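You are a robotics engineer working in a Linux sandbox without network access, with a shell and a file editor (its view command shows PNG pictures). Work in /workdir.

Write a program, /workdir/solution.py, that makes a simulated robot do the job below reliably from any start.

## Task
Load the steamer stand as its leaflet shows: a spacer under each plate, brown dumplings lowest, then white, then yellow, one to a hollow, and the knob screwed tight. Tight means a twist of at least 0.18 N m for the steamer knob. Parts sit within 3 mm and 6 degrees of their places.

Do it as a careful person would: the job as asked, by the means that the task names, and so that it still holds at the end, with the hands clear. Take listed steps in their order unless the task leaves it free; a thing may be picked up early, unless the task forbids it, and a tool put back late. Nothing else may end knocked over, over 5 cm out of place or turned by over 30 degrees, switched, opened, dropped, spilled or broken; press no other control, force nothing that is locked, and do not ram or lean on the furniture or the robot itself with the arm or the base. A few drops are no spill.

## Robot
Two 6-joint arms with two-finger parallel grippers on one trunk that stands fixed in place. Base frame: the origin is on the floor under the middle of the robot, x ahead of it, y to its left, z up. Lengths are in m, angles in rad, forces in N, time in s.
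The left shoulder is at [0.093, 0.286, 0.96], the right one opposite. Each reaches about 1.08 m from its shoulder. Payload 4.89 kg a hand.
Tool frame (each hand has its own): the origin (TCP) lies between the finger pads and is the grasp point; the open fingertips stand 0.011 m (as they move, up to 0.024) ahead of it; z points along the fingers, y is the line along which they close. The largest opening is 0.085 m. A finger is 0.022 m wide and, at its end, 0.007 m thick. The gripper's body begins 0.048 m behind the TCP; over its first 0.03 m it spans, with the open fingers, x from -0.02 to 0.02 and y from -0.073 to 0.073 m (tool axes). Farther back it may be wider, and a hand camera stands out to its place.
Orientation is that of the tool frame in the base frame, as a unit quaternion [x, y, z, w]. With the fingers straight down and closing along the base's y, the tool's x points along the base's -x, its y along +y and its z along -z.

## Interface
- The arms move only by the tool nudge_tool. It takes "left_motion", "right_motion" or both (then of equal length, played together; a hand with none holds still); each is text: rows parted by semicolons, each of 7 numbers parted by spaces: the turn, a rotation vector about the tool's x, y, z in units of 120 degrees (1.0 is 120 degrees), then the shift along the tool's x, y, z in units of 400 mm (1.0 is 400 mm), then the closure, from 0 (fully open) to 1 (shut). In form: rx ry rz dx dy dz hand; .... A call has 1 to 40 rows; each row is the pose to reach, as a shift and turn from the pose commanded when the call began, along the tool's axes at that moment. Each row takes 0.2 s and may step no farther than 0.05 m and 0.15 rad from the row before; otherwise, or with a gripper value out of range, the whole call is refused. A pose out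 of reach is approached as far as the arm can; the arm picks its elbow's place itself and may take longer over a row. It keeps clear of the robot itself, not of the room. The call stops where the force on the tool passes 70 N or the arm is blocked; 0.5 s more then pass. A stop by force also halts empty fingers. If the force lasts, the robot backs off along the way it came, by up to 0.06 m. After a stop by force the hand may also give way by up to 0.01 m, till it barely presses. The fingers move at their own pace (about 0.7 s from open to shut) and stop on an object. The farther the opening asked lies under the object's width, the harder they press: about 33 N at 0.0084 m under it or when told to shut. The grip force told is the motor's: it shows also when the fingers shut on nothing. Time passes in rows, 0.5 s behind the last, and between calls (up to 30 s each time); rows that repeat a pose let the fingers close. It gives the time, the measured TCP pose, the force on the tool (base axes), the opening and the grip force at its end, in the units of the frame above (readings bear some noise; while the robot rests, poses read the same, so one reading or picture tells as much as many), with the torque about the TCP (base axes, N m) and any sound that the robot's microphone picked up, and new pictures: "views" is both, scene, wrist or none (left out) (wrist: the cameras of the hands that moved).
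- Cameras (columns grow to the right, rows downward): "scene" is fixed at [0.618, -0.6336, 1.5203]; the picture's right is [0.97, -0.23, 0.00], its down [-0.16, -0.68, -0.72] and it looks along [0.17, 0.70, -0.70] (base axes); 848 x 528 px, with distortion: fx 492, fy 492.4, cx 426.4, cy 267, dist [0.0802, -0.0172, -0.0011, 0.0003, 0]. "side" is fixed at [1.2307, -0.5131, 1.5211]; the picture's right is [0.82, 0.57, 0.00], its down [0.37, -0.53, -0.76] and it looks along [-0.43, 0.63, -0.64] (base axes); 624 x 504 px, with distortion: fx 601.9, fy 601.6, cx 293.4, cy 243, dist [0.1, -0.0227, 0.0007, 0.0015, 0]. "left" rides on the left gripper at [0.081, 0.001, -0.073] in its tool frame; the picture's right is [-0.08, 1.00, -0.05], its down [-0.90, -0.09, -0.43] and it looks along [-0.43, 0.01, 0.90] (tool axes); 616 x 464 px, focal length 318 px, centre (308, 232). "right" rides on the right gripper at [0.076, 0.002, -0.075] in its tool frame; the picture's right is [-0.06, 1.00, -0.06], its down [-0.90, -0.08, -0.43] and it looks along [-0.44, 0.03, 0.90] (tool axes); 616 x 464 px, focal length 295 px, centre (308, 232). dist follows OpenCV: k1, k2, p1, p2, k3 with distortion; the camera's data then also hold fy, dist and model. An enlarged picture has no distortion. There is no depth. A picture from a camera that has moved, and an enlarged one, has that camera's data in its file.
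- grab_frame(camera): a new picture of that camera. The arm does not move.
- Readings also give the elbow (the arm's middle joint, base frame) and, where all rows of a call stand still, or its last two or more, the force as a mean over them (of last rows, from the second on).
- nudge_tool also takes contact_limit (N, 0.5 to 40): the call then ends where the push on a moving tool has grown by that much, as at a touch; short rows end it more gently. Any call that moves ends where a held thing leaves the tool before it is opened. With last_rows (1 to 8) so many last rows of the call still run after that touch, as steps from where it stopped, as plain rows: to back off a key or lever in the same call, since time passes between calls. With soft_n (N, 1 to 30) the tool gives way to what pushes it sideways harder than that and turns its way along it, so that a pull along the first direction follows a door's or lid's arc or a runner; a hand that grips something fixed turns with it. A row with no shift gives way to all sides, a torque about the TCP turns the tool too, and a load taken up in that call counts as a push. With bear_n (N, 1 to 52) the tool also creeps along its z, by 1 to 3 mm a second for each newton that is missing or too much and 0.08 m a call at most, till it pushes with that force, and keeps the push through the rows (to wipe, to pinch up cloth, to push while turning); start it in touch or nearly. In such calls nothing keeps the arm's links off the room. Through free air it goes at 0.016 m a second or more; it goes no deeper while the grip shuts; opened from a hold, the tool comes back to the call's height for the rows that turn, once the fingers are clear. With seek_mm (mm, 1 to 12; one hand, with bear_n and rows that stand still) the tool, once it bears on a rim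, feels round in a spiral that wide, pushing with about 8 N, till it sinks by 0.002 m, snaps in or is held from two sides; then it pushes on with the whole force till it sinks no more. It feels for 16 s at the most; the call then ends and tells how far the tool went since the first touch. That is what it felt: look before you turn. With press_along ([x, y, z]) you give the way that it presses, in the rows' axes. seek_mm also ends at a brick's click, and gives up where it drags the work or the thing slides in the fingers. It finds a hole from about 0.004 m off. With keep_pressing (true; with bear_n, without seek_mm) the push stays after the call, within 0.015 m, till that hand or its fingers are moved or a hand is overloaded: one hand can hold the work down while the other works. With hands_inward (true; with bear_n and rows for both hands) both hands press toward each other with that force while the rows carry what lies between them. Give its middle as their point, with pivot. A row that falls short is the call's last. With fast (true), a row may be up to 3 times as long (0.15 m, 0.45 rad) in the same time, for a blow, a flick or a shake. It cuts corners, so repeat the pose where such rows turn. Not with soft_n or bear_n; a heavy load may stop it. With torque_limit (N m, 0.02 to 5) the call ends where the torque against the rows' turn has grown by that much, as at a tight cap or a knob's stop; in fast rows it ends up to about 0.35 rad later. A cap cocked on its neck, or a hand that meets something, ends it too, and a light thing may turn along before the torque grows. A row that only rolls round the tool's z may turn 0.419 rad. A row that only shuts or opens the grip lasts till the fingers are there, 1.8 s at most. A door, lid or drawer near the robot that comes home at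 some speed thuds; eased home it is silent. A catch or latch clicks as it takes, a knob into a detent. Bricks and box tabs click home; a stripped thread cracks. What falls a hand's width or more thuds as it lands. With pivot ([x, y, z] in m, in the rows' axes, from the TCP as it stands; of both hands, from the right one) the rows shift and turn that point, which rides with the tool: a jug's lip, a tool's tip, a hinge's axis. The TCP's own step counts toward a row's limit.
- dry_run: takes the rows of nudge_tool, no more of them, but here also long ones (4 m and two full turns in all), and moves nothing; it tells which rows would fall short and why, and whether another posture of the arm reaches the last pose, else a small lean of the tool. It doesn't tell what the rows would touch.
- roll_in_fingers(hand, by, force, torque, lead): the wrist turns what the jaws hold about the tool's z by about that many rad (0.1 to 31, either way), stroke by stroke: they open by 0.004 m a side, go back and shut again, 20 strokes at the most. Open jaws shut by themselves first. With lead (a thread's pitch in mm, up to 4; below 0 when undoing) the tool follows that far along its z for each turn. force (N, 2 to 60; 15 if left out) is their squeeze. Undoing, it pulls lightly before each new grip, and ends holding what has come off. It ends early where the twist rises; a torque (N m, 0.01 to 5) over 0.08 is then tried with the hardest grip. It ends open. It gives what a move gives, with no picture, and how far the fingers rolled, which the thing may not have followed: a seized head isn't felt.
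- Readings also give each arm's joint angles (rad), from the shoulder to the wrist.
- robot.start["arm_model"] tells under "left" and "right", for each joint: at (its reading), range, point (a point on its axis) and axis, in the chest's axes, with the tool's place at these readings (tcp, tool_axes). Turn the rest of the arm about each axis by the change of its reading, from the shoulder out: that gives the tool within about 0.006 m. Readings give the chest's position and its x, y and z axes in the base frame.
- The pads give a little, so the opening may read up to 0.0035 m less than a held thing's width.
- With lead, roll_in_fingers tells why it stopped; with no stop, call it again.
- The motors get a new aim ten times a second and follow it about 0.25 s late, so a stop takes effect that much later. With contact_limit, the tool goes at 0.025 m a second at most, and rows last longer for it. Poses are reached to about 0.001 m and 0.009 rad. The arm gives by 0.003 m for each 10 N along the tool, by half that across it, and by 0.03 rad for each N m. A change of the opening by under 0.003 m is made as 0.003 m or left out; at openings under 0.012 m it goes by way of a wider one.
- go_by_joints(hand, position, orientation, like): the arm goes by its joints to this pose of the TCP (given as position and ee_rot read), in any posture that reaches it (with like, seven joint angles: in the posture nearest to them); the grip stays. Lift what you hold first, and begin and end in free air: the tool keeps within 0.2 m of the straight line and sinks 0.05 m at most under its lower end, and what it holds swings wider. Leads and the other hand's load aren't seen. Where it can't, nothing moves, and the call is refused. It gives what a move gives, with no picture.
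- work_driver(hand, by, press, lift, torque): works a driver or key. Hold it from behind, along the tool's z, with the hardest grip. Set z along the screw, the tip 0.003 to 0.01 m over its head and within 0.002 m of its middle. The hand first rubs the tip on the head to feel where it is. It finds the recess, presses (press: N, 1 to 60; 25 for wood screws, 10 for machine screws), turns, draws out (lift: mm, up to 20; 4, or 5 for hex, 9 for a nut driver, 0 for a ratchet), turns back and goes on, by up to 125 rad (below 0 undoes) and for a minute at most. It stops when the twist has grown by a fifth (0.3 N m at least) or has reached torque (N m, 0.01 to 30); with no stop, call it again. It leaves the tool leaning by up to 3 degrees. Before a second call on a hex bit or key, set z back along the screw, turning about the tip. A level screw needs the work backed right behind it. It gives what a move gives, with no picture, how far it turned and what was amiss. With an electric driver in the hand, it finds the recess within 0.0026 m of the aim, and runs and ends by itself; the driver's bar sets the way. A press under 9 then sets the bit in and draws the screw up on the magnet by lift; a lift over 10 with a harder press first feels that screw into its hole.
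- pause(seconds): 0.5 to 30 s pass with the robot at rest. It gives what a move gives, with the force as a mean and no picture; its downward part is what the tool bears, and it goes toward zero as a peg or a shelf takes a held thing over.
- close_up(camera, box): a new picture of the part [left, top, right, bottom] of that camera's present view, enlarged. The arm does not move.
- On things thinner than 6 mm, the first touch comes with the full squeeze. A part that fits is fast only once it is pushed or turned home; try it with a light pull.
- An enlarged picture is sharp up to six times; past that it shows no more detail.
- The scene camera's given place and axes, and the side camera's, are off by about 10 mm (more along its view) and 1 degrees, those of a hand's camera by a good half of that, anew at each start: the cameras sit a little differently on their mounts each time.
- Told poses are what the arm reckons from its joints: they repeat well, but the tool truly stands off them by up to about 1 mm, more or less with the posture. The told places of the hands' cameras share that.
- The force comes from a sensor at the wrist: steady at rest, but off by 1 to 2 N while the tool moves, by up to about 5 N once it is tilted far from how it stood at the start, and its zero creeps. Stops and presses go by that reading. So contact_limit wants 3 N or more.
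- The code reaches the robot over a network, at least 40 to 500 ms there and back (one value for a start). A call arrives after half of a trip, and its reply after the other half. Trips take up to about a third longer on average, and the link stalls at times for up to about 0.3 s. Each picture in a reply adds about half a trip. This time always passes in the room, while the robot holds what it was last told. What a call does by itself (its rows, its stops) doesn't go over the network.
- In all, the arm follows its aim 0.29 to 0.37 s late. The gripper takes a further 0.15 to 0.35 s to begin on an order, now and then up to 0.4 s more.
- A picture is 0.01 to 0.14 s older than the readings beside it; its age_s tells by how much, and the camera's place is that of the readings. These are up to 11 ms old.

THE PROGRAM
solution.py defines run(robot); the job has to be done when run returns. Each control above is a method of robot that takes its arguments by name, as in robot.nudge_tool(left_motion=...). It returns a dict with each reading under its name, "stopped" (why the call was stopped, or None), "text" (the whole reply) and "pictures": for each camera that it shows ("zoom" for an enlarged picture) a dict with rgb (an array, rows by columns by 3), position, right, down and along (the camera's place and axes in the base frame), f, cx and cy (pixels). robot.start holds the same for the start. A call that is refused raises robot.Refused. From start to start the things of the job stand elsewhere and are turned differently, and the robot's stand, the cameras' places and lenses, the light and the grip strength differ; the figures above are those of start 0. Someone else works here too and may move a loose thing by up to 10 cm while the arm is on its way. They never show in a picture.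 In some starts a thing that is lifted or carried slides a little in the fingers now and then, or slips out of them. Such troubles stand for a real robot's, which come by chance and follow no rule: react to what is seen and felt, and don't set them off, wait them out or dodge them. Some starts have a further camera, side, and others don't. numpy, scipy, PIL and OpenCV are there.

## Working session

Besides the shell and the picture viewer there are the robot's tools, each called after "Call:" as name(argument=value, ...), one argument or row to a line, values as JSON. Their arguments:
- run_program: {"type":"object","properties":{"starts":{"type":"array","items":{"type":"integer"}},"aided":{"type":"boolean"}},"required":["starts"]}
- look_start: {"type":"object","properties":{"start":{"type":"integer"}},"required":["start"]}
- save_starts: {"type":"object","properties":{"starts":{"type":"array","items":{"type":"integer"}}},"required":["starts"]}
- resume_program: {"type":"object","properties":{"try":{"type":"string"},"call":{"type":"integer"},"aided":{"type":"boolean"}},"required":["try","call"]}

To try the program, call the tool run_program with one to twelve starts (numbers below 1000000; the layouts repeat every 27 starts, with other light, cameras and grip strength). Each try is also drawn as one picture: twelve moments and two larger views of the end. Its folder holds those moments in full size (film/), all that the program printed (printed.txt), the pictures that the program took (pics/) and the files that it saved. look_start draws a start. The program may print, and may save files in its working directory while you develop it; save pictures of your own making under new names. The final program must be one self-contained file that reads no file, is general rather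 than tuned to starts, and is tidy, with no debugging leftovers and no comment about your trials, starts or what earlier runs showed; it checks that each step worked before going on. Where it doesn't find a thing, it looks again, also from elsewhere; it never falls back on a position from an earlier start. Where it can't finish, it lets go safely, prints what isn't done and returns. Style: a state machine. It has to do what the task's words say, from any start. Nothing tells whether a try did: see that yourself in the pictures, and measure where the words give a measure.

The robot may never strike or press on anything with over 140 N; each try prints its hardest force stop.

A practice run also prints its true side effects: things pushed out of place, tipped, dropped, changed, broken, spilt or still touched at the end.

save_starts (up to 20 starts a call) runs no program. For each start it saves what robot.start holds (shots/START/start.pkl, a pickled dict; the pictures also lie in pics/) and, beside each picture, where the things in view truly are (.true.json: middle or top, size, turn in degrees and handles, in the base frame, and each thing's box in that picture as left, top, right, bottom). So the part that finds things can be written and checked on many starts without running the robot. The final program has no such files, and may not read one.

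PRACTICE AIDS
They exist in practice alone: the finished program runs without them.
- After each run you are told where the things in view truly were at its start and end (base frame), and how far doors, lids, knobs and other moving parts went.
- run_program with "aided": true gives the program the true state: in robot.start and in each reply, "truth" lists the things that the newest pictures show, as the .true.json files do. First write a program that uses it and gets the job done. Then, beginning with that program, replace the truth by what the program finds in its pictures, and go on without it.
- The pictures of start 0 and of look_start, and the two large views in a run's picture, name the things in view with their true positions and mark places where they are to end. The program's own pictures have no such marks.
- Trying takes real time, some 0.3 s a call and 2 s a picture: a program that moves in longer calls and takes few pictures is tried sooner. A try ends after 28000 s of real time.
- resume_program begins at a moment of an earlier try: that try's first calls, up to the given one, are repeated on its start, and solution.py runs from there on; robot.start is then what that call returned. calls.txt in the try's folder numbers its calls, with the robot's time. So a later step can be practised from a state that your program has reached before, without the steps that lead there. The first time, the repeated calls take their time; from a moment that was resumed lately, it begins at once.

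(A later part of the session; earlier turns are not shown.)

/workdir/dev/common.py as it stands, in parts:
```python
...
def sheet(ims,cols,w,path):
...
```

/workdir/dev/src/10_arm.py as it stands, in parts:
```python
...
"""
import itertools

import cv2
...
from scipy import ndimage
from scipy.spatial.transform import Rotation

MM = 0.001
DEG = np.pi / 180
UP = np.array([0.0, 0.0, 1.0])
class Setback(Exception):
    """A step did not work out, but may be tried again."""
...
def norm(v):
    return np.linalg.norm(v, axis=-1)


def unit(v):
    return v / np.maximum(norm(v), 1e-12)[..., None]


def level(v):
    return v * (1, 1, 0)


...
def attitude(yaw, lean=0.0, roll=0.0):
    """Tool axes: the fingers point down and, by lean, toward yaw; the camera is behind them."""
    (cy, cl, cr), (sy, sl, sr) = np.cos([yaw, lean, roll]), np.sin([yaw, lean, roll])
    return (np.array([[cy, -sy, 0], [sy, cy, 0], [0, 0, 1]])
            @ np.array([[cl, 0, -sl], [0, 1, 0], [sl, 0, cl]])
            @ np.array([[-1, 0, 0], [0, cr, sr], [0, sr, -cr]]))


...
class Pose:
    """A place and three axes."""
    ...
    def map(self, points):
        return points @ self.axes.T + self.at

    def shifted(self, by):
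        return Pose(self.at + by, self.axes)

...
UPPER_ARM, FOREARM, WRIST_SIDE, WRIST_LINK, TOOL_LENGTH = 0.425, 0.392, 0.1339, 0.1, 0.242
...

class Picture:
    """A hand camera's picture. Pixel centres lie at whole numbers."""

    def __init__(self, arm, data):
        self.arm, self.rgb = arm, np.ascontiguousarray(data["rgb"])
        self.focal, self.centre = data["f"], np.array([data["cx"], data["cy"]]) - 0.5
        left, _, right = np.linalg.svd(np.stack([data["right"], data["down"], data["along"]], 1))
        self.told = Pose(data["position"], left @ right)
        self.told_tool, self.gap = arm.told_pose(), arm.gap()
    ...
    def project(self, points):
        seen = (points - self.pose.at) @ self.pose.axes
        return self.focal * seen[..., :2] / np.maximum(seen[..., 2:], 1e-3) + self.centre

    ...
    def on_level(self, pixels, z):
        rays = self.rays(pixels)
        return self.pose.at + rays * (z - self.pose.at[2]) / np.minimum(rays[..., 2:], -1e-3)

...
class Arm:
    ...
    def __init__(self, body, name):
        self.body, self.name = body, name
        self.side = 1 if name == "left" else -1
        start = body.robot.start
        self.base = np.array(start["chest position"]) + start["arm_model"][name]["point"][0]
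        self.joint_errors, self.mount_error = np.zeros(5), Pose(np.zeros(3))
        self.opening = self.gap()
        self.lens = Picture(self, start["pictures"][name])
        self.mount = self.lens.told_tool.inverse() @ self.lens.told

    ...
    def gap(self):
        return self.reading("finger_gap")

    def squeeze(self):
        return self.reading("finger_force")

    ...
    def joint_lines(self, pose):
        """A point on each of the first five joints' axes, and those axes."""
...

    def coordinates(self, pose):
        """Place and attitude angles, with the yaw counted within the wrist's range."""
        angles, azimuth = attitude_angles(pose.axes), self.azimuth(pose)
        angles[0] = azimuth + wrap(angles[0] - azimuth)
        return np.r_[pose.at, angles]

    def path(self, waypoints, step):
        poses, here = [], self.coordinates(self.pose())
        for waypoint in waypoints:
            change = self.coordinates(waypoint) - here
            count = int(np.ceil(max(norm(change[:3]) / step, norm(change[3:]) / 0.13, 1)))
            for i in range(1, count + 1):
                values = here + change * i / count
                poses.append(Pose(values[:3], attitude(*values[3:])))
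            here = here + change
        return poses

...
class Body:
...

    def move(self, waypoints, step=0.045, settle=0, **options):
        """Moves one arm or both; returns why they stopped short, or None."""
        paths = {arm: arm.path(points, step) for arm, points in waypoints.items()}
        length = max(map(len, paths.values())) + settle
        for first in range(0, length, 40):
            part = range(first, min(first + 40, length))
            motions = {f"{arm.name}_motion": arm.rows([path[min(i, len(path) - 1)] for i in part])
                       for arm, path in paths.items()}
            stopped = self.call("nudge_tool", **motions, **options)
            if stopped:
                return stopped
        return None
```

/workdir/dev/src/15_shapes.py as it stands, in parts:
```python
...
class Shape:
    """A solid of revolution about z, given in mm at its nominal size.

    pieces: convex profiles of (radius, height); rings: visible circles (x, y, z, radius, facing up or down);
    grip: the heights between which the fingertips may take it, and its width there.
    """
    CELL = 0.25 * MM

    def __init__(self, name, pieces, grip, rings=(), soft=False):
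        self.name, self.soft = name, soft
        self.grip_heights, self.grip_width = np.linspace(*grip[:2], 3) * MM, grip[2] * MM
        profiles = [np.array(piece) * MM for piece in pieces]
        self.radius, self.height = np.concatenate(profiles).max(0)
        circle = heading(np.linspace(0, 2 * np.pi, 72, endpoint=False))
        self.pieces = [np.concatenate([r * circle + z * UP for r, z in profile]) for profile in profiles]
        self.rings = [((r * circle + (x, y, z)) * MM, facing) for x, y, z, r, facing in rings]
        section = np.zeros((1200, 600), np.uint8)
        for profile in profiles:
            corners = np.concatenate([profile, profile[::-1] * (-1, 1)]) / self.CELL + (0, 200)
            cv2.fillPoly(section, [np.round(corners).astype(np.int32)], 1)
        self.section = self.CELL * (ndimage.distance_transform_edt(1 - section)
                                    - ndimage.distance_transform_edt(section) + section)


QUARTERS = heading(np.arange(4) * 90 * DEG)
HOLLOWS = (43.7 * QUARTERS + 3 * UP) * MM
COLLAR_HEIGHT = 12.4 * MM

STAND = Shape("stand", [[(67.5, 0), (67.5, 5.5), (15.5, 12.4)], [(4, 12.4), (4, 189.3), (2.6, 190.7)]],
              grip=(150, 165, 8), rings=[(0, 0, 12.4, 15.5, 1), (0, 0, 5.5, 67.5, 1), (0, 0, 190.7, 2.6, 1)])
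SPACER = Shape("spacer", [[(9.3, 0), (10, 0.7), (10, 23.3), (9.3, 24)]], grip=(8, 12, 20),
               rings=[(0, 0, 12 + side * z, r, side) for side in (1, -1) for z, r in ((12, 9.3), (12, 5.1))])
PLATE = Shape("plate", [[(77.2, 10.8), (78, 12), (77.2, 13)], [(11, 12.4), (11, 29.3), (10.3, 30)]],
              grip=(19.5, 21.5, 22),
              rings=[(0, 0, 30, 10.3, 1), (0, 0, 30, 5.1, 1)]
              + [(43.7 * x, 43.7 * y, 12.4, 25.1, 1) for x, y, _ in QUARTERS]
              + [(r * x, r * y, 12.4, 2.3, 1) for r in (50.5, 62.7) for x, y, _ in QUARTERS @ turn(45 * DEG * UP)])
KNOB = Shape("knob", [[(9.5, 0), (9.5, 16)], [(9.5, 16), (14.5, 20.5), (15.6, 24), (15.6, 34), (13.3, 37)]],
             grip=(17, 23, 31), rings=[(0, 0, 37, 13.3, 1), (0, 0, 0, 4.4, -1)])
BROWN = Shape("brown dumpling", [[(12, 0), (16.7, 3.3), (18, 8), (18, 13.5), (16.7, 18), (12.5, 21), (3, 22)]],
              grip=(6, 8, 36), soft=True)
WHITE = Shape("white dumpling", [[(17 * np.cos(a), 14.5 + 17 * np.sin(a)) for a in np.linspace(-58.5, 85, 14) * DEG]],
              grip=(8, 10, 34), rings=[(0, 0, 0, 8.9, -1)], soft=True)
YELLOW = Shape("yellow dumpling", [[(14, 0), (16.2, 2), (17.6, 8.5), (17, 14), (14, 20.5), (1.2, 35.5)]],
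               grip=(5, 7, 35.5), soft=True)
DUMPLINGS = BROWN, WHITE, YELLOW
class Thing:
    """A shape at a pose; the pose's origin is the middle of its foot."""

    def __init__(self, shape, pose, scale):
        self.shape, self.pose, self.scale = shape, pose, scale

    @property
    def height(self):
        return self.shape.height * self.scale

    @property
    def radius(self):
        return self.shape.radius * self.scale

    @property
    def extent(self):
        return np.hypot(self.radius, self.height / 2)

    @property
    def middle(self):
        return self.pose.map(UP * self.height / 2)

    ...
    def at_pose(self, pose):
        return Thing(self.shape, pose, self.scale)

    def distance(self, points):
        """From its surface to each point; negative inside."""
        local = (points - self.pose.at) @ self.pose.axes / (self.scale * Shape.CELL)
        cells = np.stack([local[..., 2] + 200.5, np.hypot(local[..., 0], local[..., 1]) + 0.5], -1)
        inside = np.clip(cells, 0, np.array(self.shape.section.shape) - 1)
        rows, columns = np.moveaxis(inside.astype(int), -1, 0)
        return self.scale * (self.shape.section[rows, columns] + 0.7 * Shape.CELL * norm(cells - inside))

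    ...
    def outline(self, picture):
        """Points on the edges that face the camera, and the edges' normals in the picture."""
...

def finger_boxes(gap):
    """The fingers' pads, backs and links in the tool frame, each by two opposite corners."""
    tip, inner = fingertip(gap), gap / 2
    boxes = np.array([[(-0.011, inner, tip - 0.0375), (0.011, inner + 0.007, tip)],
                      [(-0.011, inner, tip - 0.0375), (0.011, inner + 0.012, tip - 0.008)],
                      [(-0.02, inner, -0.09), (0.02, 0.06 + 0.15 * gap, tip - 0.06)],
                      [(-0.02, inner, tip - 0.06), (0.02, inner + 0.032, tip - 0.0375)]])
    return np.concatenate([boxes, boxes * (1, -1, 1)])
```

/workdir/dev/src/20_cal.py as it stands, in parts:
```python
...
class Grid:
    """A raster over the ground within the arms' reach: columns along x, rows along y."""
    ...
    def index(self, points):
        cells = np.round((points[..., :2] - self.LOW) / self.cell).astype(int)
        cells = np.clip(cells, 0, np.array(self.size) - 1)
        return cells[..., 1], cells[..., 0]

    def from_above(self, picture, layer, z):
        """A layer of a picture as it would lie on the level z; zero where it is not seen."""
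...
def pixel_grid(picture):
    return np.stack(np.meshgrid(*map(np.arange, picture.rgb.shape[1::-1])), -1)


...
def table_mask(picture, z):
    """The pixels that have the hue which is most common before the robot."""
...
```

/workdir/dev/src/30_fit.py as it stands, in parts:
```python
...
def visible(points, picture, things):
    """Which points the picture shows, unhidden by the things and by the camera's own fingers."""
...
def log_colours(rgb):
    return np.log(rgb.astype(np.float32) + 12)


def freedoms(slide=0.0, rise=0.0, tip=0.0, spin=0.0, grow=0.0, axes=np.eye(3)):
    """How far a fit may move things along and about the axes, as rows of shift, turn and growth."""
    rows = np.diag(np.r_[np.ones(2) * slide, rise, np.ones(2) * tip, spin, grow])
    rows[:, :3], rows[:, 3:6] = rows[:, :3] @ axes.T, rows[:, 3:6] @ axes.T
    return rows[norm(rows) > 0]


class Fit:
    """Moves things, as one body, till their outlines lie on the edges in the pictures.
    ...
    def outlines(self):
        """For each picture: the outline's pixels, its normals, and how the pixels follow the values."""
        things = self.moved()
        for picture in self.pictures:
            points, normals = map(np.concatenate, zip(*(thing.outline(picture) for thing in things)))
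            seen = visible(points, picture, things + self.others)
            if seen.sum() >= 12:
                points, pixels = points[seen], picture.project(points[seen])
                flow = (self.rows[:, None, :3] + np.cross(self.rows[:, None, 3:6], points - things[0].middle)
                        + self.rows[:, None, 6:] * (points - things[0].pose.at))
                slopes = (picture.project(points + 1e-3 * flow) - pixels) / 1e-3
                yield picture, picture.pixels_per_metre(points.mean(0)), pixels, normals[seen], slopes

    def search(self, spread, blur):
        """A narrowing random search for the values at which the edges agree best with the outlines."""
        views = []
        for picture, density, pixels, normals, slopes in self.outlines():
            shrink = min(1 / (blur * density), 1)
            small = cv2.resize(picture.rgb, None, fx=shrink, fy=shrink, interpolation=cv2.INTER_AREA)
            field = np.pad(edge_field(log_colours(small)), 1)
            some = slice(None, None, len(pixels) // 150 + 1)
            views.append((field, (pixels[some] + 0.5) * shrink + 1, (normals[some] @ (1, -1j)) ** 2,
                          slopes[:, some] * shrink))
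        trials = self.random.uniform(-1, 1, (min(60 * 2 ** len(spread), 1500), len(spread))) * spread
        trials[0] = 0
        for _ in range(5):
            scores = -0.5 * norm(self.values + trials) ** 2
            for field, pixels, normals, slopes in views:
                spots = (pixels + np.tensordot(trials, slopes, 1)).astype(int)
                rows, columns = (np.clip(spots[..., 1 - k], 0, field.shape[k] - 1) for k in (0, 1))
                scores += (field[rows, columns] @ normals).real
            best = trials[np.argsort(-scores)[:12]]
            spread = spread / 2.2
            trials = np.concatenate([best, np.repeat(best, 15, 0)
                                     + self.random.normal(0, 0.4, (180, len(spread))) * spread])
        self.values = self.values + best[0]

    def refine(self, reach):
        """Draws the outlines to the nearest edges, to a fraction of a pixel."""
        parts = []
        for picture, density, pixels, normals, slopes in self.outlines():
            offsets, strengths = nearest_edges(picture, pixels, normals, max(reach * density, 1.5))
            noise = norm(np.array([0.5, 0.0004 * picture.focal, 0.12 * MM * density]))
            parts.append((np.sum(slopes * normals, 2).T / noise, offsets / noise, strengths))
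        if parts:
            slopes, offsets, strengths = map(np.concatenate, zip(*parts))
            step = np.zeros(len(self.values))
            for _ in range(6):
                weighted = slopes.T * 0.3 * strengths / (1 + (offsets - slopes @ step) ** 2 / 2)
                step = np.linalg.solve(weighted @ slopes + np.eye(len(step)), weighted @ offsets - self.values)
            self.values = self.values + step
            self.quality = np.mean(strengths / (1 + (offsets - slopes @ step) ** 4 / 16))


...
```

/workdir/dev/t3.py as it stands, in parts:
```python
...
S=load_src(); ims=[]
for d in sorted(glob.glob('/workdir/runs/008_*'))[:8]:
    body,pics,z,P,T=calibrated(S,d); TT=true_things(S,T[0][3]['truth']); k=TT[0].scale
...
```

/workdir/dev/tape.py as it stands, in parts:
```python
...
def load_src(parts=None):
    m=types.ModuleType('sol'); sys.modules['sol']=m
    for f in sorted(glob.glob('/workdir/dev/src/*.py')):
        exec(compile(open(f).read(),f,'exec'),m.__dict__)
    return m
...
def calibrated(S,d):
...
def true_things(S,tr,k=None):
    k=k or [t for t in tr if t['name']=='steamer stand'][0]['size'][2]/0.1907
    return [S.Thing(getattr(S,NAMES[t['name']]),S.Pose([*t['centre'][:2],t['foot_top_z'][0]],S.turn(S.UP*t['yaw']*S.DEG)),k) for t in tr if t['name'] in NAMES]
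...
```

View /workdir/pics/a.png

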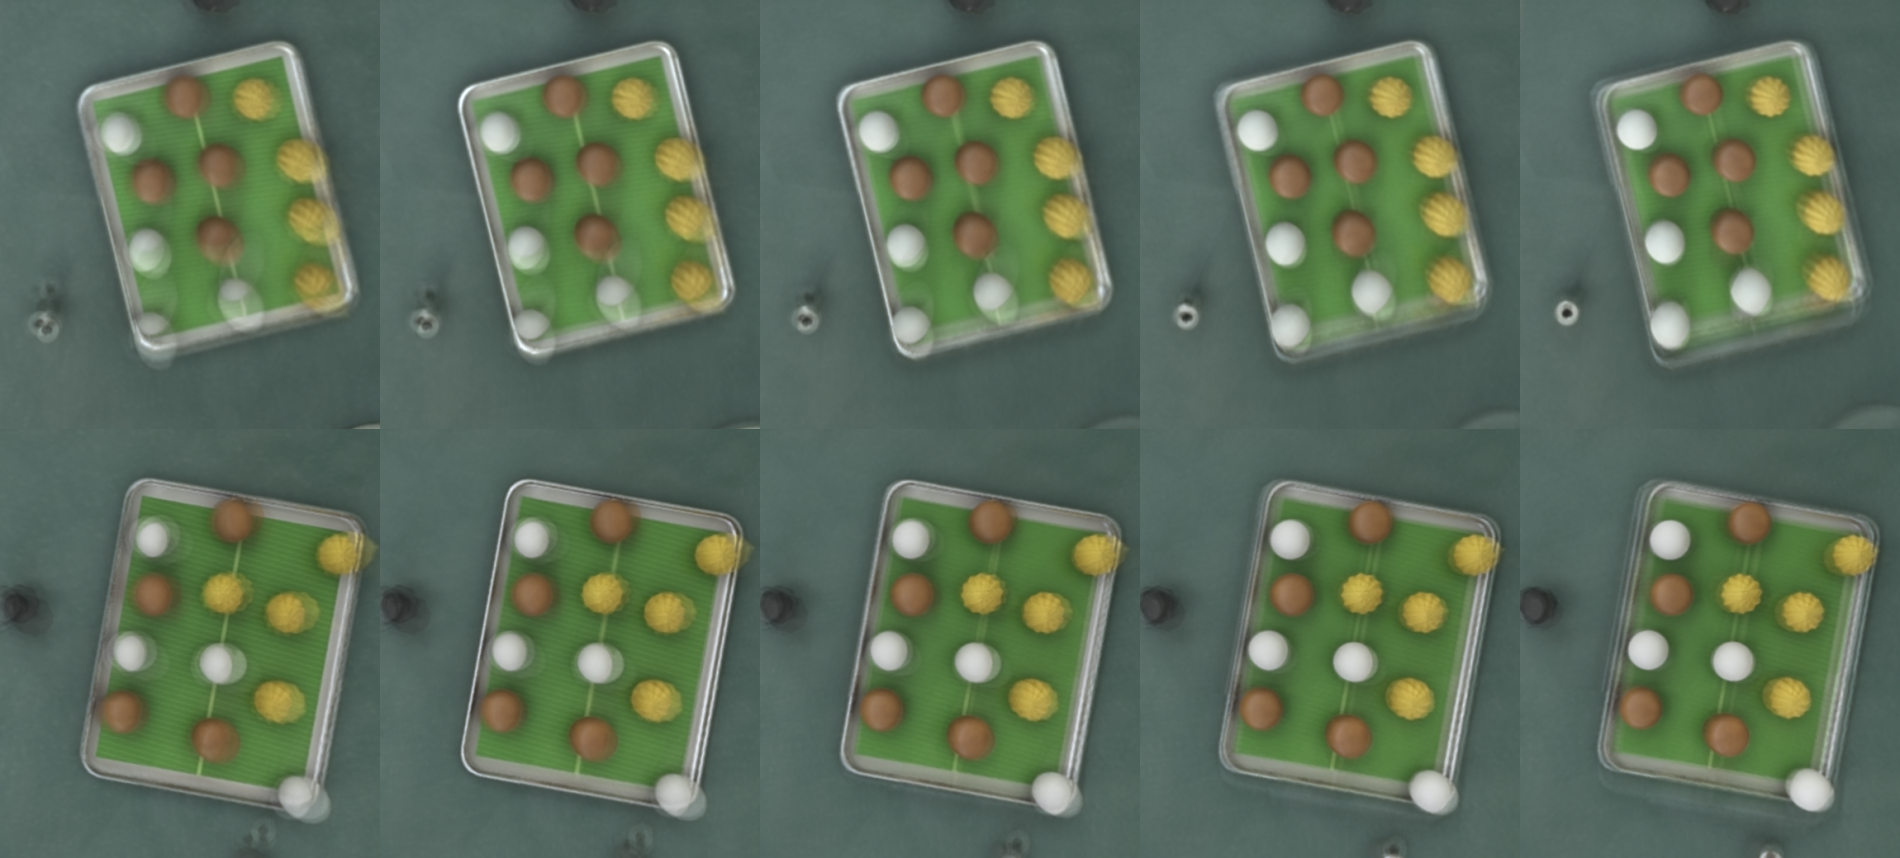

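```bash
cd /workdir/dev; python - <<'E'
s=open('src/15_shapes.py').read()
i=s.index('def finger_boxes'); fb=s[i:]; s=s[:i].rstrip()+'\n'
s=s.replace('''    grip: the heights between which the fingertips may take it, and its width there.
''','''    grips: how high over its foot the fingertips may end, best first; width: across it there;
    tone: its brightness, red over green and green over blue, as logarithms against the table's.
''')
s=s.replace('''def __init__(self, name, pieces, grip, rings=(), soft=False):
        self.name, self.soft = name, soft
        self.grip_heights, self.grip_width = np.linspace(*grip[:2], 3) * MM, grip[2] * MM''','''def __init__(self, name, pieces, grips, width, rings=(), tone=None, soft=False):
        self.name, self.tone, self.soft = name, tone, soft
        self.grips, self.width = np.array(grips) * MM, width * MM''')
for a,b in [('grip=(150, 165, 8)','grips=[150], width=8'),('grip=(8, 12, 20)','grips=[5, 10], width=20'),('grip=(19.5, 21.5, 22)','grips=[14.2], width=22'),
 ('grip=(17, 23, 31)','grips=[19, 23], width=31, tone=(-0.5, 0.15, -0.04)'),('grip=(6, 8, 36)','grips=[6.5, 10.8], width=36, tone=(0.1, 0.47, 0.25)'),('grip=(8, 10, 34)','grips=[8.5, 11], width=34, tone=(0.8, 0.16, -0.04)'),('grip=(5, 7, 35.5)','grips=[6.5, 10.8], width=35.2, tone=(0.4, 0.3, 0.6)')]:
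    assert a in s; s=s.replace(a,b)
s=s.replace('''    @property
    def extent''','''    @property
    def width(self):
        return self.shape.width * self.scale

    @property
    def extent''')
s=s.replace('''+ section)
''','''+ section)

    def likeness(self, logs):
        """How well colours, as logarithms against the table's, match this shape's: from 0 to 1."""
        tone = np.stack([logs.mean(-1), logs[..., 0] - logs[..., 1], logs[..., 1] - logs[..., 2]], -1)
        spread = np.r_[0.4, 0.07 + 0.16 * np.abs(np.subtract(self.tone[1:], (0.16, -0.04)))]
        return np.exp(-0.5 * norm((tone - self.tone) / spread) ** 2)
''')
open('src/15_shapes.py','w').write(s)
s=open('src/10_arm.py').read()
s=s.replace('import itertools\n','import dataclasses\nimport enum\nimport functools\nimport itertools\n').replace('from scipy.spatial.transform','from scipy.spatial.distance import cdist\nfrom scipy.spatial.transform')
s=s.replace('class Picture:',fb+'''

@functools.lru_cache
def hand_balls(gap):
    """The gripper and its camera as balls in the tool frame: rows of centre and radius."""
    boxes = [(box, 6 * MM, 0) if k % 4 < 2 else (box, 10 * MM, MM) for k, box in enumerate(finger_boxes(gap))]
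    boxes += [(((-0.055, -0.018, -0.122), (-0.032, 0.018, -0.083)), 7 * MM, MM),
              (((0.066, -0.021, -0.112), (0.105, 0.021, -0.07)), 10 * MM, 5 * MM),
              (((0.03, -0.021, -0.125), (0.09, 0.021, -0.11)), 10 * MM, 3 * MM)]
    balls = [(0, 0, z, 0.0385 if z > -0.15 else 0.044) for z in np.arange(-0.24, -0.075, 0.01)]
    for (low, high), spacing, radius in boxes:
        balls += itertools.product(*(np.linspace(a, b, int(abs(b - a) / spacing) + 2) for a, b in zip(low, high)),
                                   [radius])
    return np.array(balls)


class Picture:''')
s=s.replace('''    def coordinates(self, pose):''','''    def within_reach(self, pose):
        """The pose, drawn toward the shoulder as far as the arm needs."""
        for _ in range(40):
            if norm(self.joint_lines(pose)[0][3] - self.base) < UPPER_ARM + FOREARM - 0.003:
                break
            pose = pose.shifted(0.004 * unit(level(self.base - pose.at)))
        return pose

    def balls(self, pose, gap):
        """The hand, the wrist and the forearm at this pose: rows of centre and radius."""
        hand = hand_balls(round(gap, 3))
        (_, _, elbow, wrist, flange), axes = self.joint_lines(pose)
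        corners = elbow, wrist, flange - WRIST_LINK * axes[4], flange
        links = np.concatenate([np.linspace(a, b, 8) for a, b in zip(corners, corners[1:])])
        return np.r_[np.c_[pose.map(hand[:, :3]), hand[:, 3]], np.c_[links, np.full(len(links), 0.075)]]

    def coordinates(self, pose):''')
s=s.replace("        self.opening = self.gap()\n","        self.opening, self.table_colour = self.gap(), None\n")
s=s.replace('''        """Moves one arm or both; returns why they stopped short, or None."""
        paths = {arm: arm.path(points, step) for arm, points in waypoints.items()}
''','''        """Moves one arm or both; returns why they stopped short, or None."""
        paths = {arm: arm.path(points, step) for arm, points in waypoints.items()}
''')
s=s.replace('''    def path(self, waypoints, step):
        poses, here = [], self.coordinates(self.pose())''','''    def path(self, waypoints, step, start=None):
        poses, here = [], self.coordinates(start or self.pose())''')
s=s.replace("poses.append(Pose(values[:3], attitude(*values[3:])))","poses.append(self.within_reach(Pose(values[:3], attitude(*values[3:]))))")
s=s.replace("step=0.045","step=0.04")
s=s.replace('''def level(v):''','''def cross(a, b):
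    return a[..., [1, 2, 0]] * b[..., [2, 0, 1]] - a[..., [2, 0, 1]] * b[..., [1, 2, 0]]


def level(v):''').replace('np.cross','cross')
open('src/10_arm.py','w').write(s)
s=open('src/30_fit.py').read().replace('np.cross','cross')
s+='''

def colour_match(thing, pictures, others):
    """How well the pictures show the thing's colour where it should be: from 0 to 1. Bare metal has none."""
    if thing.shape.tone is None:
        return 1.0
    matches = []
    for picture in pictures:
        points = thing.middle + 0.75 * (thing.outline(picture)[0] - thing.middle)
        columns, rows = np.round(picture.project(points[visible(points, picture, others)])).astype(int).T
        if len(rows) > 8:
            logs = log_colours(cv2.blur(picture.rgb, (3, 3))[rows, columns]) - picture.arm.table_colour
            matches.append(np.median(thing.shape.likeness(logs)))
    return np.median(matches) if matches else 0.0
'''
open('src/30_fit.py','w').write(s)
E
cat > src/40_over.py <<'E'


# ---------------------------------------------------------------- finding things on the table

class Overview:
    """Several pictures laid over each other as seen from above."""

    def __init__(self, pictures, table):
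        self.pictures, self.table, self.grid = pictures, table, Grid(1.5 * MM)
        self.layers, self.table_colours = [], []
        for picture in pictures:
            ground = picture.on_level(pixel_grid(picture)[2::4, 2::4], table)
            nearness = np.exp(-(norm(ground - picture.pose.at) / 0.45) ** 3)
            weight = nearness * visible(ground.reshape(-1, 3), picture, []).reshape(nearness.shape)
            weight = cv2.resize(cv2.erode(weight, np.ones((5, 5)), borderValue=0), picture.rgb.shape[1::-1])
            logs = log_colours(picture.rgb)
            self.table_colours.append(np.median(logs[table_mask(picture, table)], 0))
            self.layers.append(np.dstack([logs - self.table_colours[-1], weight]).astype(np.float32))

    def blend(self, height, feature=lambda logs: logs):
        """The weighted mean of a feature of the pictures, on the level so high over the table."""
        total, weights = 0, 0.01
        for picture, layer in zip(self.pictures, self.layers):
            flat = self.grid.from_above(picture, layer, self.table + height)
            total += np.atleast_3d(feature(flat[..., :3])) * flat[..., 3:]
            weights += flat[..., 3:]
        return np.squeeze(total / weights)

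    def ring_votes(self, edges, radius):
        """How well a circle of that radius about each cell lies on the edges."""
        steps = np.arange(-np.ceil(radius / self.grid.cell) - 3, np.ceil(radius / self.grid.cell) + 4)
        offsets = steps + 1j * steps[:, None]
        ring = np.exp(-(np.abs(offsets) - radius / self.grid.cell) ** 2)
        kernel = ring / ring.sum() * np.exp(2j * np.angle(offsets))
        return sum(cv2.filter2D(part(edges).copy(), -1, part(kernel).copy()) for part in (np.real, np.imag))

    def peaks(self, votes, apart, count):
        """The places of the best cells, best first."""
        best = votes >= ndimage.maximum_filter(votes, 2 * int(apart / self.grid.cell) + 1)
        return self.grid.places()[best][np.argsort(-votes[best])[:count]]

    def nearest_pictures(self, point, things):
        showing = [picture for picture in self.pictures if visible(point[None], picture, things)[0]]
        return sorted(showing, key=lambda picture: norm(picture.pose.at - point))[:5]

    def scale(self):
        """The size of the set against its nominal one, by the rims of the plates and the stand."""
        rims, foot = self.blend(12 * MM, edge_field), self.blend(4 * MM, edge_field)
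        return max(np.arange(0.85, 1.15, 0.012), key=lambda scale: (
            self.ring_votes(rims, scale * PLATE.radius).max() + self.ring_votes(foot, scale * STAND.radius).max()))

    def votes(self, shape, scale, lift=0.0):
        """How much each cell looks like the middle of such a thing, standing so high over the table."""
        height, *radii = MM * scale * np.array(
            {STAND: (4, 67.5), PLATE: (12, 78), SPACER: (24, 10, 4.6), KNOB: (28, 15.2)}.get(shape, (16, 17.6)))
        edges = self.blend(lift + height, edge_field)
        votes = np.mean([self.ring_votes(edges, radius) for radius in radii], 0)
        if shape.tone is not None:
            colours = self.blend(lift + height)
            if shape is KNOB:
                colours -= cv2.GaussianBlur(np.minimum(colours.mean(2), 0.2), (0, 0), 25)[..., None]
            votes += 0.7 * cv2.GaussianBlur(shape.likeness(colours), (0, 0), 4)
        return votes

    def surfaces(self):
        """Where the table lies bare, and where the tray's leaf is."""
        def bare(logs):
            hue = cv2.blur(np.diff(logs), (3, 3))
            return (norm(hue) < 0.09) & (logs.mean(2) < 0.6)

        def leaf(logs):
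            return (logs[..., 1] - logs[..., 2] > 0.3) & (logs[..., 0] - logs[..., 1] < 0.05)

        tray = np.zeros(self.grid.size[::-1], np.uint8)
        green = largest_patch(self.blend(4 * MM, leaf) > 0.5)
        if green.any():
            corners = cv2.boxPoints(cv2.minAreaRect(cv2.findNonZero(green.astype(np.uint8))))
            cv2.fillConvexPoly(tray, np.round(corners).astype(np.int32), 1)
        return largest_patch(self.blend(0, bare) > 0.4), tray > 0


def largest_patch(mask):
    labels, count = ndimage.label(cv2.medianBlur(mask.astype(np.uint8), 5))
    return labels == 1 + np.argmax(np.bincount(labels.ravel())[1:]) if count else labels > 0


LOADING_ORDER = [shape for dumpling in DUMPLINGS for shape in (SPACER, PLATE, *[dumpling] * 4)] + [KNOB]
LEAF_HEIGHT, TRAY_HEIGHT, TRAY_BORDER = 4 * MM, 9 * MM, 24 * MM
CLEARLY_SEEN, SEEN = 0.5, 0.33


class Bench:
    """What is known of the table: the stand with what is on it (stack), and the loose things."""

    def __init__(self, table):
        self.table, self.scale, self.stack, self.loose = table, None, [], []
        self.grid = self.relief = self.room = None

    @property
    def stand(self):
        return self.stack[0]

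    @property
    def crown(self):
        """The highest plate on the stand, or the stand itself."""
        return [thing for thing in self.stack if thing.shape in (STAND, PLATE)][-1]

    def things(self, without=()):
        return [thing for thing in self.stack + self.loose if thing not in without]

    def still_to_load(self):
        return LOADING_ORDER[len(self.stack) - 1:]

    def seats(self):
        """Where the foot of the next thing may go."""
        if self.still_to_load()[0].soft:
            return [seat for seat in self.crown.pose.map(HOLLOWS * self.scale)
                    if all(norm(thing.pose.at - seat) > 10 * MM for thing in self.stack)]
        height = COLLAR_HEIGHT * self.scale + sum(t.height for t in self.stack if t.shape in (SPACER, PLATE))
        return [self.stand.pose.at + height * UP]

    def ground(self, point):
        """The height of the table or the tray's leaf under the point."""
        return self.table + min(self.relief[self.grid.index(point)], LEAF_HEIGHT * self.scale)

    def survey(self, overview):
        """Finds the stand and the things that are still to be loaded."""
        self.grid, self.loose = overview.grid, []
        self.scale = self.scale or overview.scale()
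        self.relief = np.zeros(self.grid.size[::-1])
        self.find_stand(overview)
        bare, leaf = overview.surfaces()
        for shape in (PLATE, *DUMPLINGS, SPACER, KNOB):
            self.chart(bare, leaf)
            self.find_loose(overview, shape)
        self.chart(bare, leaf)

    def chart(self, bare, leaf):
        """Maps how high the tray and what stands behind the free table rise, and how far they are."""
        def distance_to(mask):
            return self.grid.cell * cv2.distanceTransform((~mask).astype(np.uint8), cv2.DIST_L2, 5)

        places, tray = self.grid.places(), distance_to(leaf) < TRAY_BORDER * self.scale
        known = bare | tray
        for thing in self.things():
            known |= norm(places - thing.middle[:2]) < thing.radius + 4 * MM
        known = distance_to(distance_to(known) > 0.03) > 0.03
        holes, _ = ndimage.label(~known)
        known |= np.bincount(holes.ravel())[holes] * self.grid.cell ** 2 < 0.03
        self.relief = (3 * distance_to(known) * (places[..., 0] > 0.8)
                       + self.scale * np.where(leaf, LEAF_HEIGHT, tray * TRAY_HEIGHT))
        self.room = distance_to(tray | ~known) - distance_to(known)

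    def find_stand(self, overview):
        first = not self.stack
        stack = self.stack or [Thing(STAND, Pose(UP * self.table), self.scale)]
        crown = stack[0] if first else self.crown
        votes = overview.votes(crown.shape, self.scale, crown.pose.at[2] - self.table)
        rows = freedoms(slide=6 * MM, spin=(crown.shape is PLATE) * 50 * DEG, grow=first * 0.02)
        fits = []
        for place in overview.peaks(votes, 0.04, 3):
            shift = np.r_[place - crown.pose.at[:2], 0]
            fits.append(Fit([thing.at_pose(thing.pose.shifted(shift)) for thing in stack],
                            overview.nearest_pictures(crown.middle + shift, []), rows))
        best = max(fits, key=lambda fit: fit.quality)
        if best.quality < SEEN:
            raise Setback("the stand is not seen")
        self.stack, self.scale = best.things, best.thing.scale

    def find_loose(self, overview, shape):
        wanted, found = self.still_to_load().count(shape), []
        if not wanted:
            return
        votes = overview.votes(shape, self.scale) * (self.room > -0.02 - 1.5 * shape.radius)
        for place in overview.peaks(votes, shape.radius, wanted + 8):
            ground = self.table if self.room[self.grid.index(place)] < 0 else self.ground(place)
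            guess = Thing(shape, Pose((*place, ground)), self.scale)
            if all(thing.distance(guess.middle) > 6 * MM for thing in self.things() + [t for _, t in found]):
                found.append(self.identify(guess, overview.nearest_pictures(guess.middle, self.stack), 8 * MM))
            if sum(quality > CLEARLY_SEEN for quality, _ in found) == wanted:
                break
        found.sort(key=lambda pair: -pair[0])
        self.loose += [thing for quality, thing in found[:wanted] if quality > SEEN]

    def identify(self, guess, pictures, doubt):
        """Looks for the thing near the guess; returns how surely it is there, and the thing as it lies."""
        others = self.things(without=[guess])
        rows = freedoms(slide=doubt, spin=(guess.shape is PLATE) * 50 * DEG)
        fit = Fit([guess], pictures, rows, others)
        return fit.quality * min(colour_match(fit.thing, pictures, others) / 0.25, 1), fit.thing
E
cat > t5.py <<'E'
from tape import *
import time
S=load_src(); ims=[]
ident=S.Bench.identify
def spy(self,g,p,d):
    q,t=ident(self,g,p,d); print('%s %.2f/%.2f'%(t.shape.name[:2],q,S.colour_match(t,p,self.things())),end=', '); return q,t
S.Bench.identify=spy
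for d in sorted(glob.glob('/workdir/runs/008_*'))[:8]:
    body,pics,z,P,T=calibrated(S,d); TT=true_things(S,T[0][3]['truth']); k=TT[0].scale
    t0=time.time(); O=S.Overview(pics,z)
    for a in body.arms: a.table_colour=np.median([c for c,p in zip(O.table_colours,pics) if p.arm is a],0)
    B=S.Bench(z); B.survey(O)
    print('\n',d[-7:],len(B.loose),'%.4f %.1fs'%(B.scale/k,time.time()-t0),'maxerr %.1f'%max(min(S.norm(t.pose.at-u.pose.at) for u in B.things() if u.shape is t.shape)*1e3 for t in TT), np.std(O.table_colours[::2],0))
    pickle.dump((B.table,B.scale,B.relief,B.room,[(t.shape.name,t.pose) for t in B.things()]),open(f'cache/bench_{d.split("_")[-1]}.pkl','wb'))
    im=np.dstack([np.clip(B.room*2000,0,255),np.clip(B.relief*15000,0,255)*(B.relief<0.012),np.clip(B.relief*1000,0,255)]).astype(np.uint8)
    for t in B.things(): cv2.circle(im,tuple(int(x) for x in B.grid.index(t.middle)[::-1]),int(t.radius/0.0015),(255,255,255),2)
    ims.append(im)
sheet(ims,8,240,'/workdir/pics/a.png')
E
python t5.py
```

```text
pl 0.36/1.00, pl 0.34/1.00, pl 0.33/1.00, pl 0.19/1.00, pl 0.16/1.00, pl 0.19/1.00, pl 0.21/1.00, pl 0.14/1.00, pl 0.15/1.00, pl 0.14/1.00, br 0.62/0.79, br 0.64/0.48, br 0.55/0.48, br 0.69/0.55, wh 0.93/0.88, wh 0.92/0.82, wh 0.85/0.74, wh 0.85/0.65, ye 0.73/0.77, ye 0.67/0.75, ye 0.57/0.81, ye 0.65/0.83, sp 0.76/1.00, sp 0.71/1.00, sp 0.66/1.00, kn 0.62/0.69, 
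 _start0 18 1.0022 35.5s maxerr 227.1 [0.0765 0.0731 0.0728]
pl 0.36/1.00, pl 0.36/1.00, pl 0.33/1.00, pl 0.23/1.00, pl 0.22/1.00, pl 0.16/1.00, pl 0.15/1.00, pl 0.17/1.00, pl 0.15/1.00, pl 0.18/1.00, br 0.71/0.74, br 0.62/0.47, br 0.61/0.31, br 0.65/0.53, wh 0.95/0.65, wh 0.97/0.67, wh 0.93/0.65, wh 0.81/0.71, ye 0.79/0.64, ye 0.70/0.56, ye 0.60/0.51, ye 0.67/0.64, sp 0.76/1.00, sp 0.66/1.00, sp 0.61/1.00, kn 0.65/0.64, 
 start15 19 1.0024 34.9s maxerr 1.1 [0.0721 0.069  0.0708]
pl 0.35/1.00, pl 0.36/1.00, pl 0.34/1.00, pl 0.15/1.00, pl 0.21/1.00, pl 0.23/1.00, pl 0.16/1.00, pl 0.16/1.00, pl 0.15/1.00, pl 0.15/1.00, br 0.82/0.66, br 0.74/0.67, br 0.74/0.64, br 0.79/0.60, wh 0.95/0.91, wh 0.92/0.92, wh 0.83/0.82, wh 0.81/0.85, ye 0.61/0.65, ye 0.63/0.63, ye 0.51/0.56, ye 0.67/0.59, sp 0.82/1.00, sp 0.78/1.00, sp 0.67/1.00, kn 0.64/0.77, 
 start17 19 1.0006 33.1s maxerr 1.1 [0.0588 0.0534 0.0532]
pl 0.36/1.00, pl 0.34/1.00, pl 0.69/1.00, pl 0.19/1.00, pl 0.12/1.00, pl 0.14/1.00, pl 0.17/1.00, pl 0.18/1.00, pl 0.16/1.00, pl 0.16/1.00, br 0.71/0.69, br 0.71/0.79, br 0.72/0.69, br 0.74/0.70, wh 0.87/0.81, wh 0.89/0.73, wh 0.78/0.74, wh 0.71/0.75, ye 0.66/0.83, ye 0.65/0.82, ye 0.61/0.78, ye 0.52/0.68, sp 0.67/1.00, sp 0.67/1.00, sp 0.62/1.00, kn 0.60/0.72, 
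 start20 19 1.0018 30.8s maxerr 1.1 [0.048  0.0494 0.0498]
pl 0.36/1.00, pl 0.74/1.00, pl 0.35/1.00, pl 0.23/1.00, pl 0.22/1.00, pl 0.17/1.00, pl 0.15/1.00, pl 0.10/1.00, pl 0.17/1.00, pl 0.14/1.00, br 0.66/0.75, br 0.69/0.78, br 0.68/0.74, br 0.68/0.66, wh 0.93/0.74, wh 0.89/0.82, wh 0.89/0.80, wh 0.82/0.72, ye 0.66/0.69, ye 0.57/0.71, ye 0.63/0.62, ye 0.64/0.66, sp 0.77/1.00, sp 0.65/1.00, sp 0.68/1.00, kn 0.66/0.38, 
 start24 19 1.0014 31.5s maxerr 1.1 [0.0432 0.0511 0.0477]
pl 0.33/1.00, pl 0.35/1.00, pl 0.66/1.00, pl 0.21/1.00, pl 0.23/1.00, pl 0.17/1.00, pl 0.12/1.00, pl 0.20/1.00, pl 0.17/1.00, pl 0.20/1.00, br 0.72/0.64, br 0.78/0.65, br 0.69/0.68, br 0.67/0.66, wh 0.94/0.77, wh 0.92/0.80, wh 0.93/0.81, wh 0.78/0.78, ye 0.64/0.79, ye 0.67/0.77, ye 0.65/0.83, ye 0.56/0.77, sp 0.68/1.00, sp 0.61/1.00, sp 0.64/1.00, kn 0.64/0.55, 
 _start3 18 1.0014 35.5s maxerr 218.7 [0.077  0.081  0.0851]
pl 0.36/1.00, pl 0.71/1.00, pl 0.66/1.00, pl 0.19/1.00, pl 0.19/1.00, pl 0.21/1.00, pl 0.21/1.00, pl 0.15/1.00, pl 0.17/1.00, pl 0.20/1.00, br 0.58/0.49, br 0.62/0.58, br 0.63/0.53, br 0.71/0.49, wh 0.86/0.85, wh 0.92/0.74, wh 0.81/0.65, wh 0.84/0.58, ye 0.63/0.81, ye 0.63/0.81, ye 0.63/0.58, ye 0.68/0.50, sp 0.71/1.00, sp 0.69/1.00, sp 0.58/1.00, kn 0.01/0.01, kn 0.58/0.65, 
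 _start5 19 1.0049 35.7s maxerr 1.3 [0.0343 0.0277 0.0313]
pl 0.34/1.00, pl 0.36/1.00, pl 0.36/1.00, pl 0.17/1.00, pl 0.17/1.00, pl 0.14/1.00, pl 0.12/1.00, pl 0.17/1.00, pl 0.14/1.00, pl 0.17/1.00, br 0.53/0.57, br 0.50/0.62, br 0.51/0.68, br 0.50/0.63, br 0.00/0.00, br 0.00/0.00, br 0.00/0.00, br 0.00/0.00, br 0.00/0.00, br 0.00/0.00, br 0.00/0.00, br 0.01/0.00, wh 0.86/0.83, wh 0.77/0.96, wh 0.73/0.83, wh 0.78/0.84, ye 0.62/0.73, ye 0.70/0.77, ye 0.58/0.80, ye 0.61/0.74, sp 0.70/1.00, sp 0.70/1.00, sp 0.65/1.00, kn 0.65/0.69, 
 _start7 19 1.0066 39.3s maxerr 1.1 [0.0564 0.0534 0.0559]
```

View /workdir/pics/a.png

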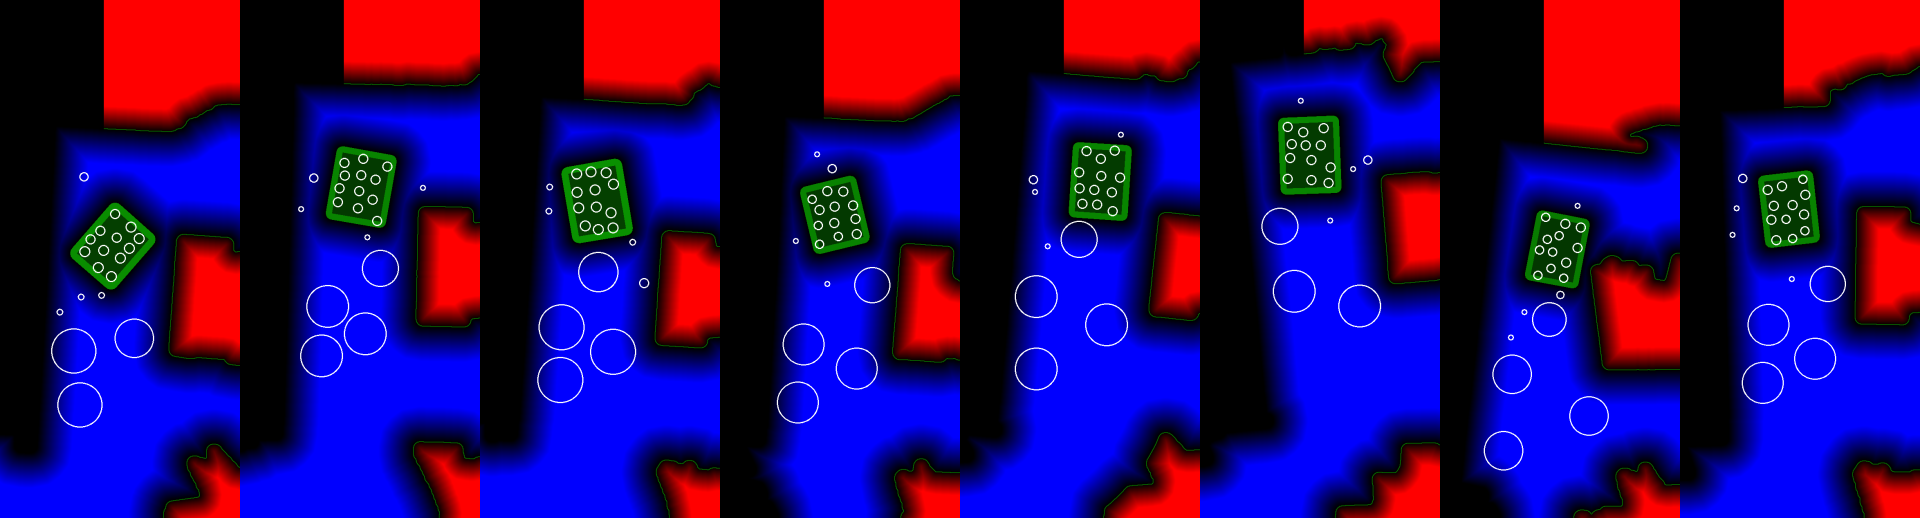

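```bash
cd /workdir/dev; python - <<'E'
s=open('src/30_fit.py').read()
a=s.index("        trials = self.random.uniform(-1, 1, (min(60"); b=s.index("    def refine")
s=s[:a]+'''        trials = self.random.uniform(-1, 1, (min(50 * 2 ** len(spread), 1200), len(spread))) * spread
        trials[0] = 0
        for scatter in np.geomspace(0.25, 0.02, 3 + len(spread)):
            scores = -0.5 * norm(self.values + trials) ** 2
            for field, pixels, normals, slopes in views:
                spots = (pixels + np.tensordot(trials, slopes, 1)).astype(int)
                rows, columns = (np.clip(spots[..., 1 - k], 0, field.shape[k] - 1) for k in (0, 1))
                scores += (field[rows, columns] @ normals).real
            best = trials[np.argsort(-scores)[:10]]
            trials = np.repeat(best, 16, 0)
            trials = np.where(self.random.random(trials.shape) < 0.5 / len(spread),
                              self.random.uniform(-1, 1, trials.shape) * spread,
                              trials + self.random.normal(0, scatter, trials.shape) * spread)
            trials = np.concatenate([best, trials])
        self.values = self.values + best[0]

'''+s[b:]
open('src/30_fit.py','w').write(s)
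s=open('src/40_over.py').read()
s=s.replace('''    def blend(self, height''','''    @functools.lru_cache(4)
    def blend(self, height''').replace("CLEARLY_SEEN, SEEN = 0.5, 0.33","CLEARLY_SEEN, SEEN = 0.47, 0.33")
open('src/40_over.py','w').write(s)
E
sed -i 's/\[:8\]:/[:3]:/' t5.py; python -m cProfile -s cumtime t5.py | head -40 | cut -c1-330
```

```text
pl 0.36/1.00, pl 0.35/1.00, pl 0.33/1.00, pl 0.18/1.00, pl 0.16/1.00, pl 0.20/1.00, pl 0.20/1.00, pl 0.14/1.00, pl 0.15/1.00, pl 0.15/1.00, br 0.62/0.79, br 0.64/0.48, br 0.55/0.48, br 0.69/0.55, wh 0.93/0.88, wh 0.92/0.82, wh 0.85/0.74, wh 0.85/0.65, ye 0.73/0.77, ye 0.67/0.75, ye 0.57/0.81, ye 0.65/0.83, sp 0.76/1.00, sp 0.71/
 _start0 19 1.0022 31.8s maxerr 1.0 [0.0765 0.0731 0.0728]
pl 0.36/1.00, pl 0.36/1.00, pl 0.33/1.00, pl 0.23/1.00, pl 0.22/1.00, pl 0.16/1.00, pl 0.16/1.00, pl 0.18/1.00, pl 0.14/1.00, pl 0.18/1.00, br 0.71/0.74, br 0.62/0.47, br 0.61/0.31, br 0.65/0.53, wh 0.95/0.65, wh 0.97/0.67, wh 0.93/0.65, wh 0.82/0.71, ye 0.79/0.64, ye 0.70/0.56, ye 0.60/0.51, ye 0.67/0.64, sp 0.76/1.00, sp 0.66/
 start15 19 1.0024 27.1s maxerr 1.1 [0.0721 0.069  0.0708]
pl 0.35/1.00, pl 0.36/1.00, pl 0.35/1.00, pl 0.14/1.00, pl 0.21/1.00, pl 0.23/1.00, pl 0.16/1.00, pl 0.16/1.00, pl 0.14/1.00, pl 0.16/1.00, br 0.82/0.66, br 0.74/0.67, br 0.74/0.64, br 0.79/0.60, wh 0.95/0.91, wh 0.92/0.92, wh 0.83/0.82, wh 0.81/0.85, ye 0.61/0.65, ye 0.63/0.63, ye 0.51/0.56, ye 0.67/0.59, sp 0.82/1.00, sp 0.78/
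 start17 19 1.0006 31.4s maxerr 1.1 [0.0588 0.0534 0.0532]
         4364821 function calls (4349874 primitive calls) in 92.168 seconds

   Ordered by: cumulative time

   ncalls  tottime  percall  cumtime  percall filename:lineno(function)
    401/1    0.005    0.000   92.169   92.169 {built-in method builtins.exec}
        1    0.011    0.011   92.169   92.169 t5.py:1(<module>)
        3    0.005    0.002   87.066   29.022 40_over.py:127(survey)
       18    0.019    0.001   52.954    2.942 40_over.py:171(find_loose)
     1620    7.343    0.005   43.102    0.027 30_fit.py:19(edge_field)
       87    0.016    0.000   37.646    0.433 30_fit.py:43(__init__)
       78    0.003    0.000   34.022    0.436 t5.py:5(spy)
   239084   33.861    0.000   33.861    0.000 {method 'reduce' of 'numpy.ufunc' objects}
       78    0.001    0.000   33.677    0.432 40_over.py:186(identify)
      258    1.851    0.007   31.659    0.123 30_fit.py:79(search)
    19262    0.048    0.000   31.131    0.002 {method 'mean' of 'numpy.ndarray' objects}
    19979    3.294    0.000   31.118    0.002 _methods.py:117(_mean)
       33    1.966    0.060   29.765    0.902 40_over.py:20(blend)
       21    0.028    0.001   22.045    1.050 40_over.py:53(votes)
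        3    0.001    0.000   17.170    5.723 40_over.py:47(scale)
      174    0.072    0.000   11.509    0.066 40_over.py:30(ring_votes)
      255    0.089    0.000   11.422    0.045 {built-in method builtins.sum}
      522    0.007    0.000   11.333    0.022 40_over.py:36(<genexpr>)
      348   11.195    0.032   11.195    0.032 {filter2D}
     4983    0.005    0.000   10.075    0.002 {built-in method builtins.max}
       75    0.002    0.000   10.067    0.134 40_over.py:50(<lambda>)
        3    0.000    0.000    8.305    2.768 40_over.py:155(find_stand)
     2582    0.172    0.000    7.601    0.003 30_fit.py:66(outlines)
      174    0.077    0.000    5.956    0.034 30_fit.py:105(refine)
    90095    0.106    0.000    5.951    0.000 10_arm.py:31(norm)
    90095    1.040    0.000    5.832    0.000 _linalg.py:2623(norm)
     3980    0.480    0.000    5.780    0.001 30_fit.py:5(visible)
       21    1.288    0.061    5.585    0.266 40_over.py:139(chart)
      528    1.296    0.002    5.129    0.010 20_cal.py:21(from_above)
```

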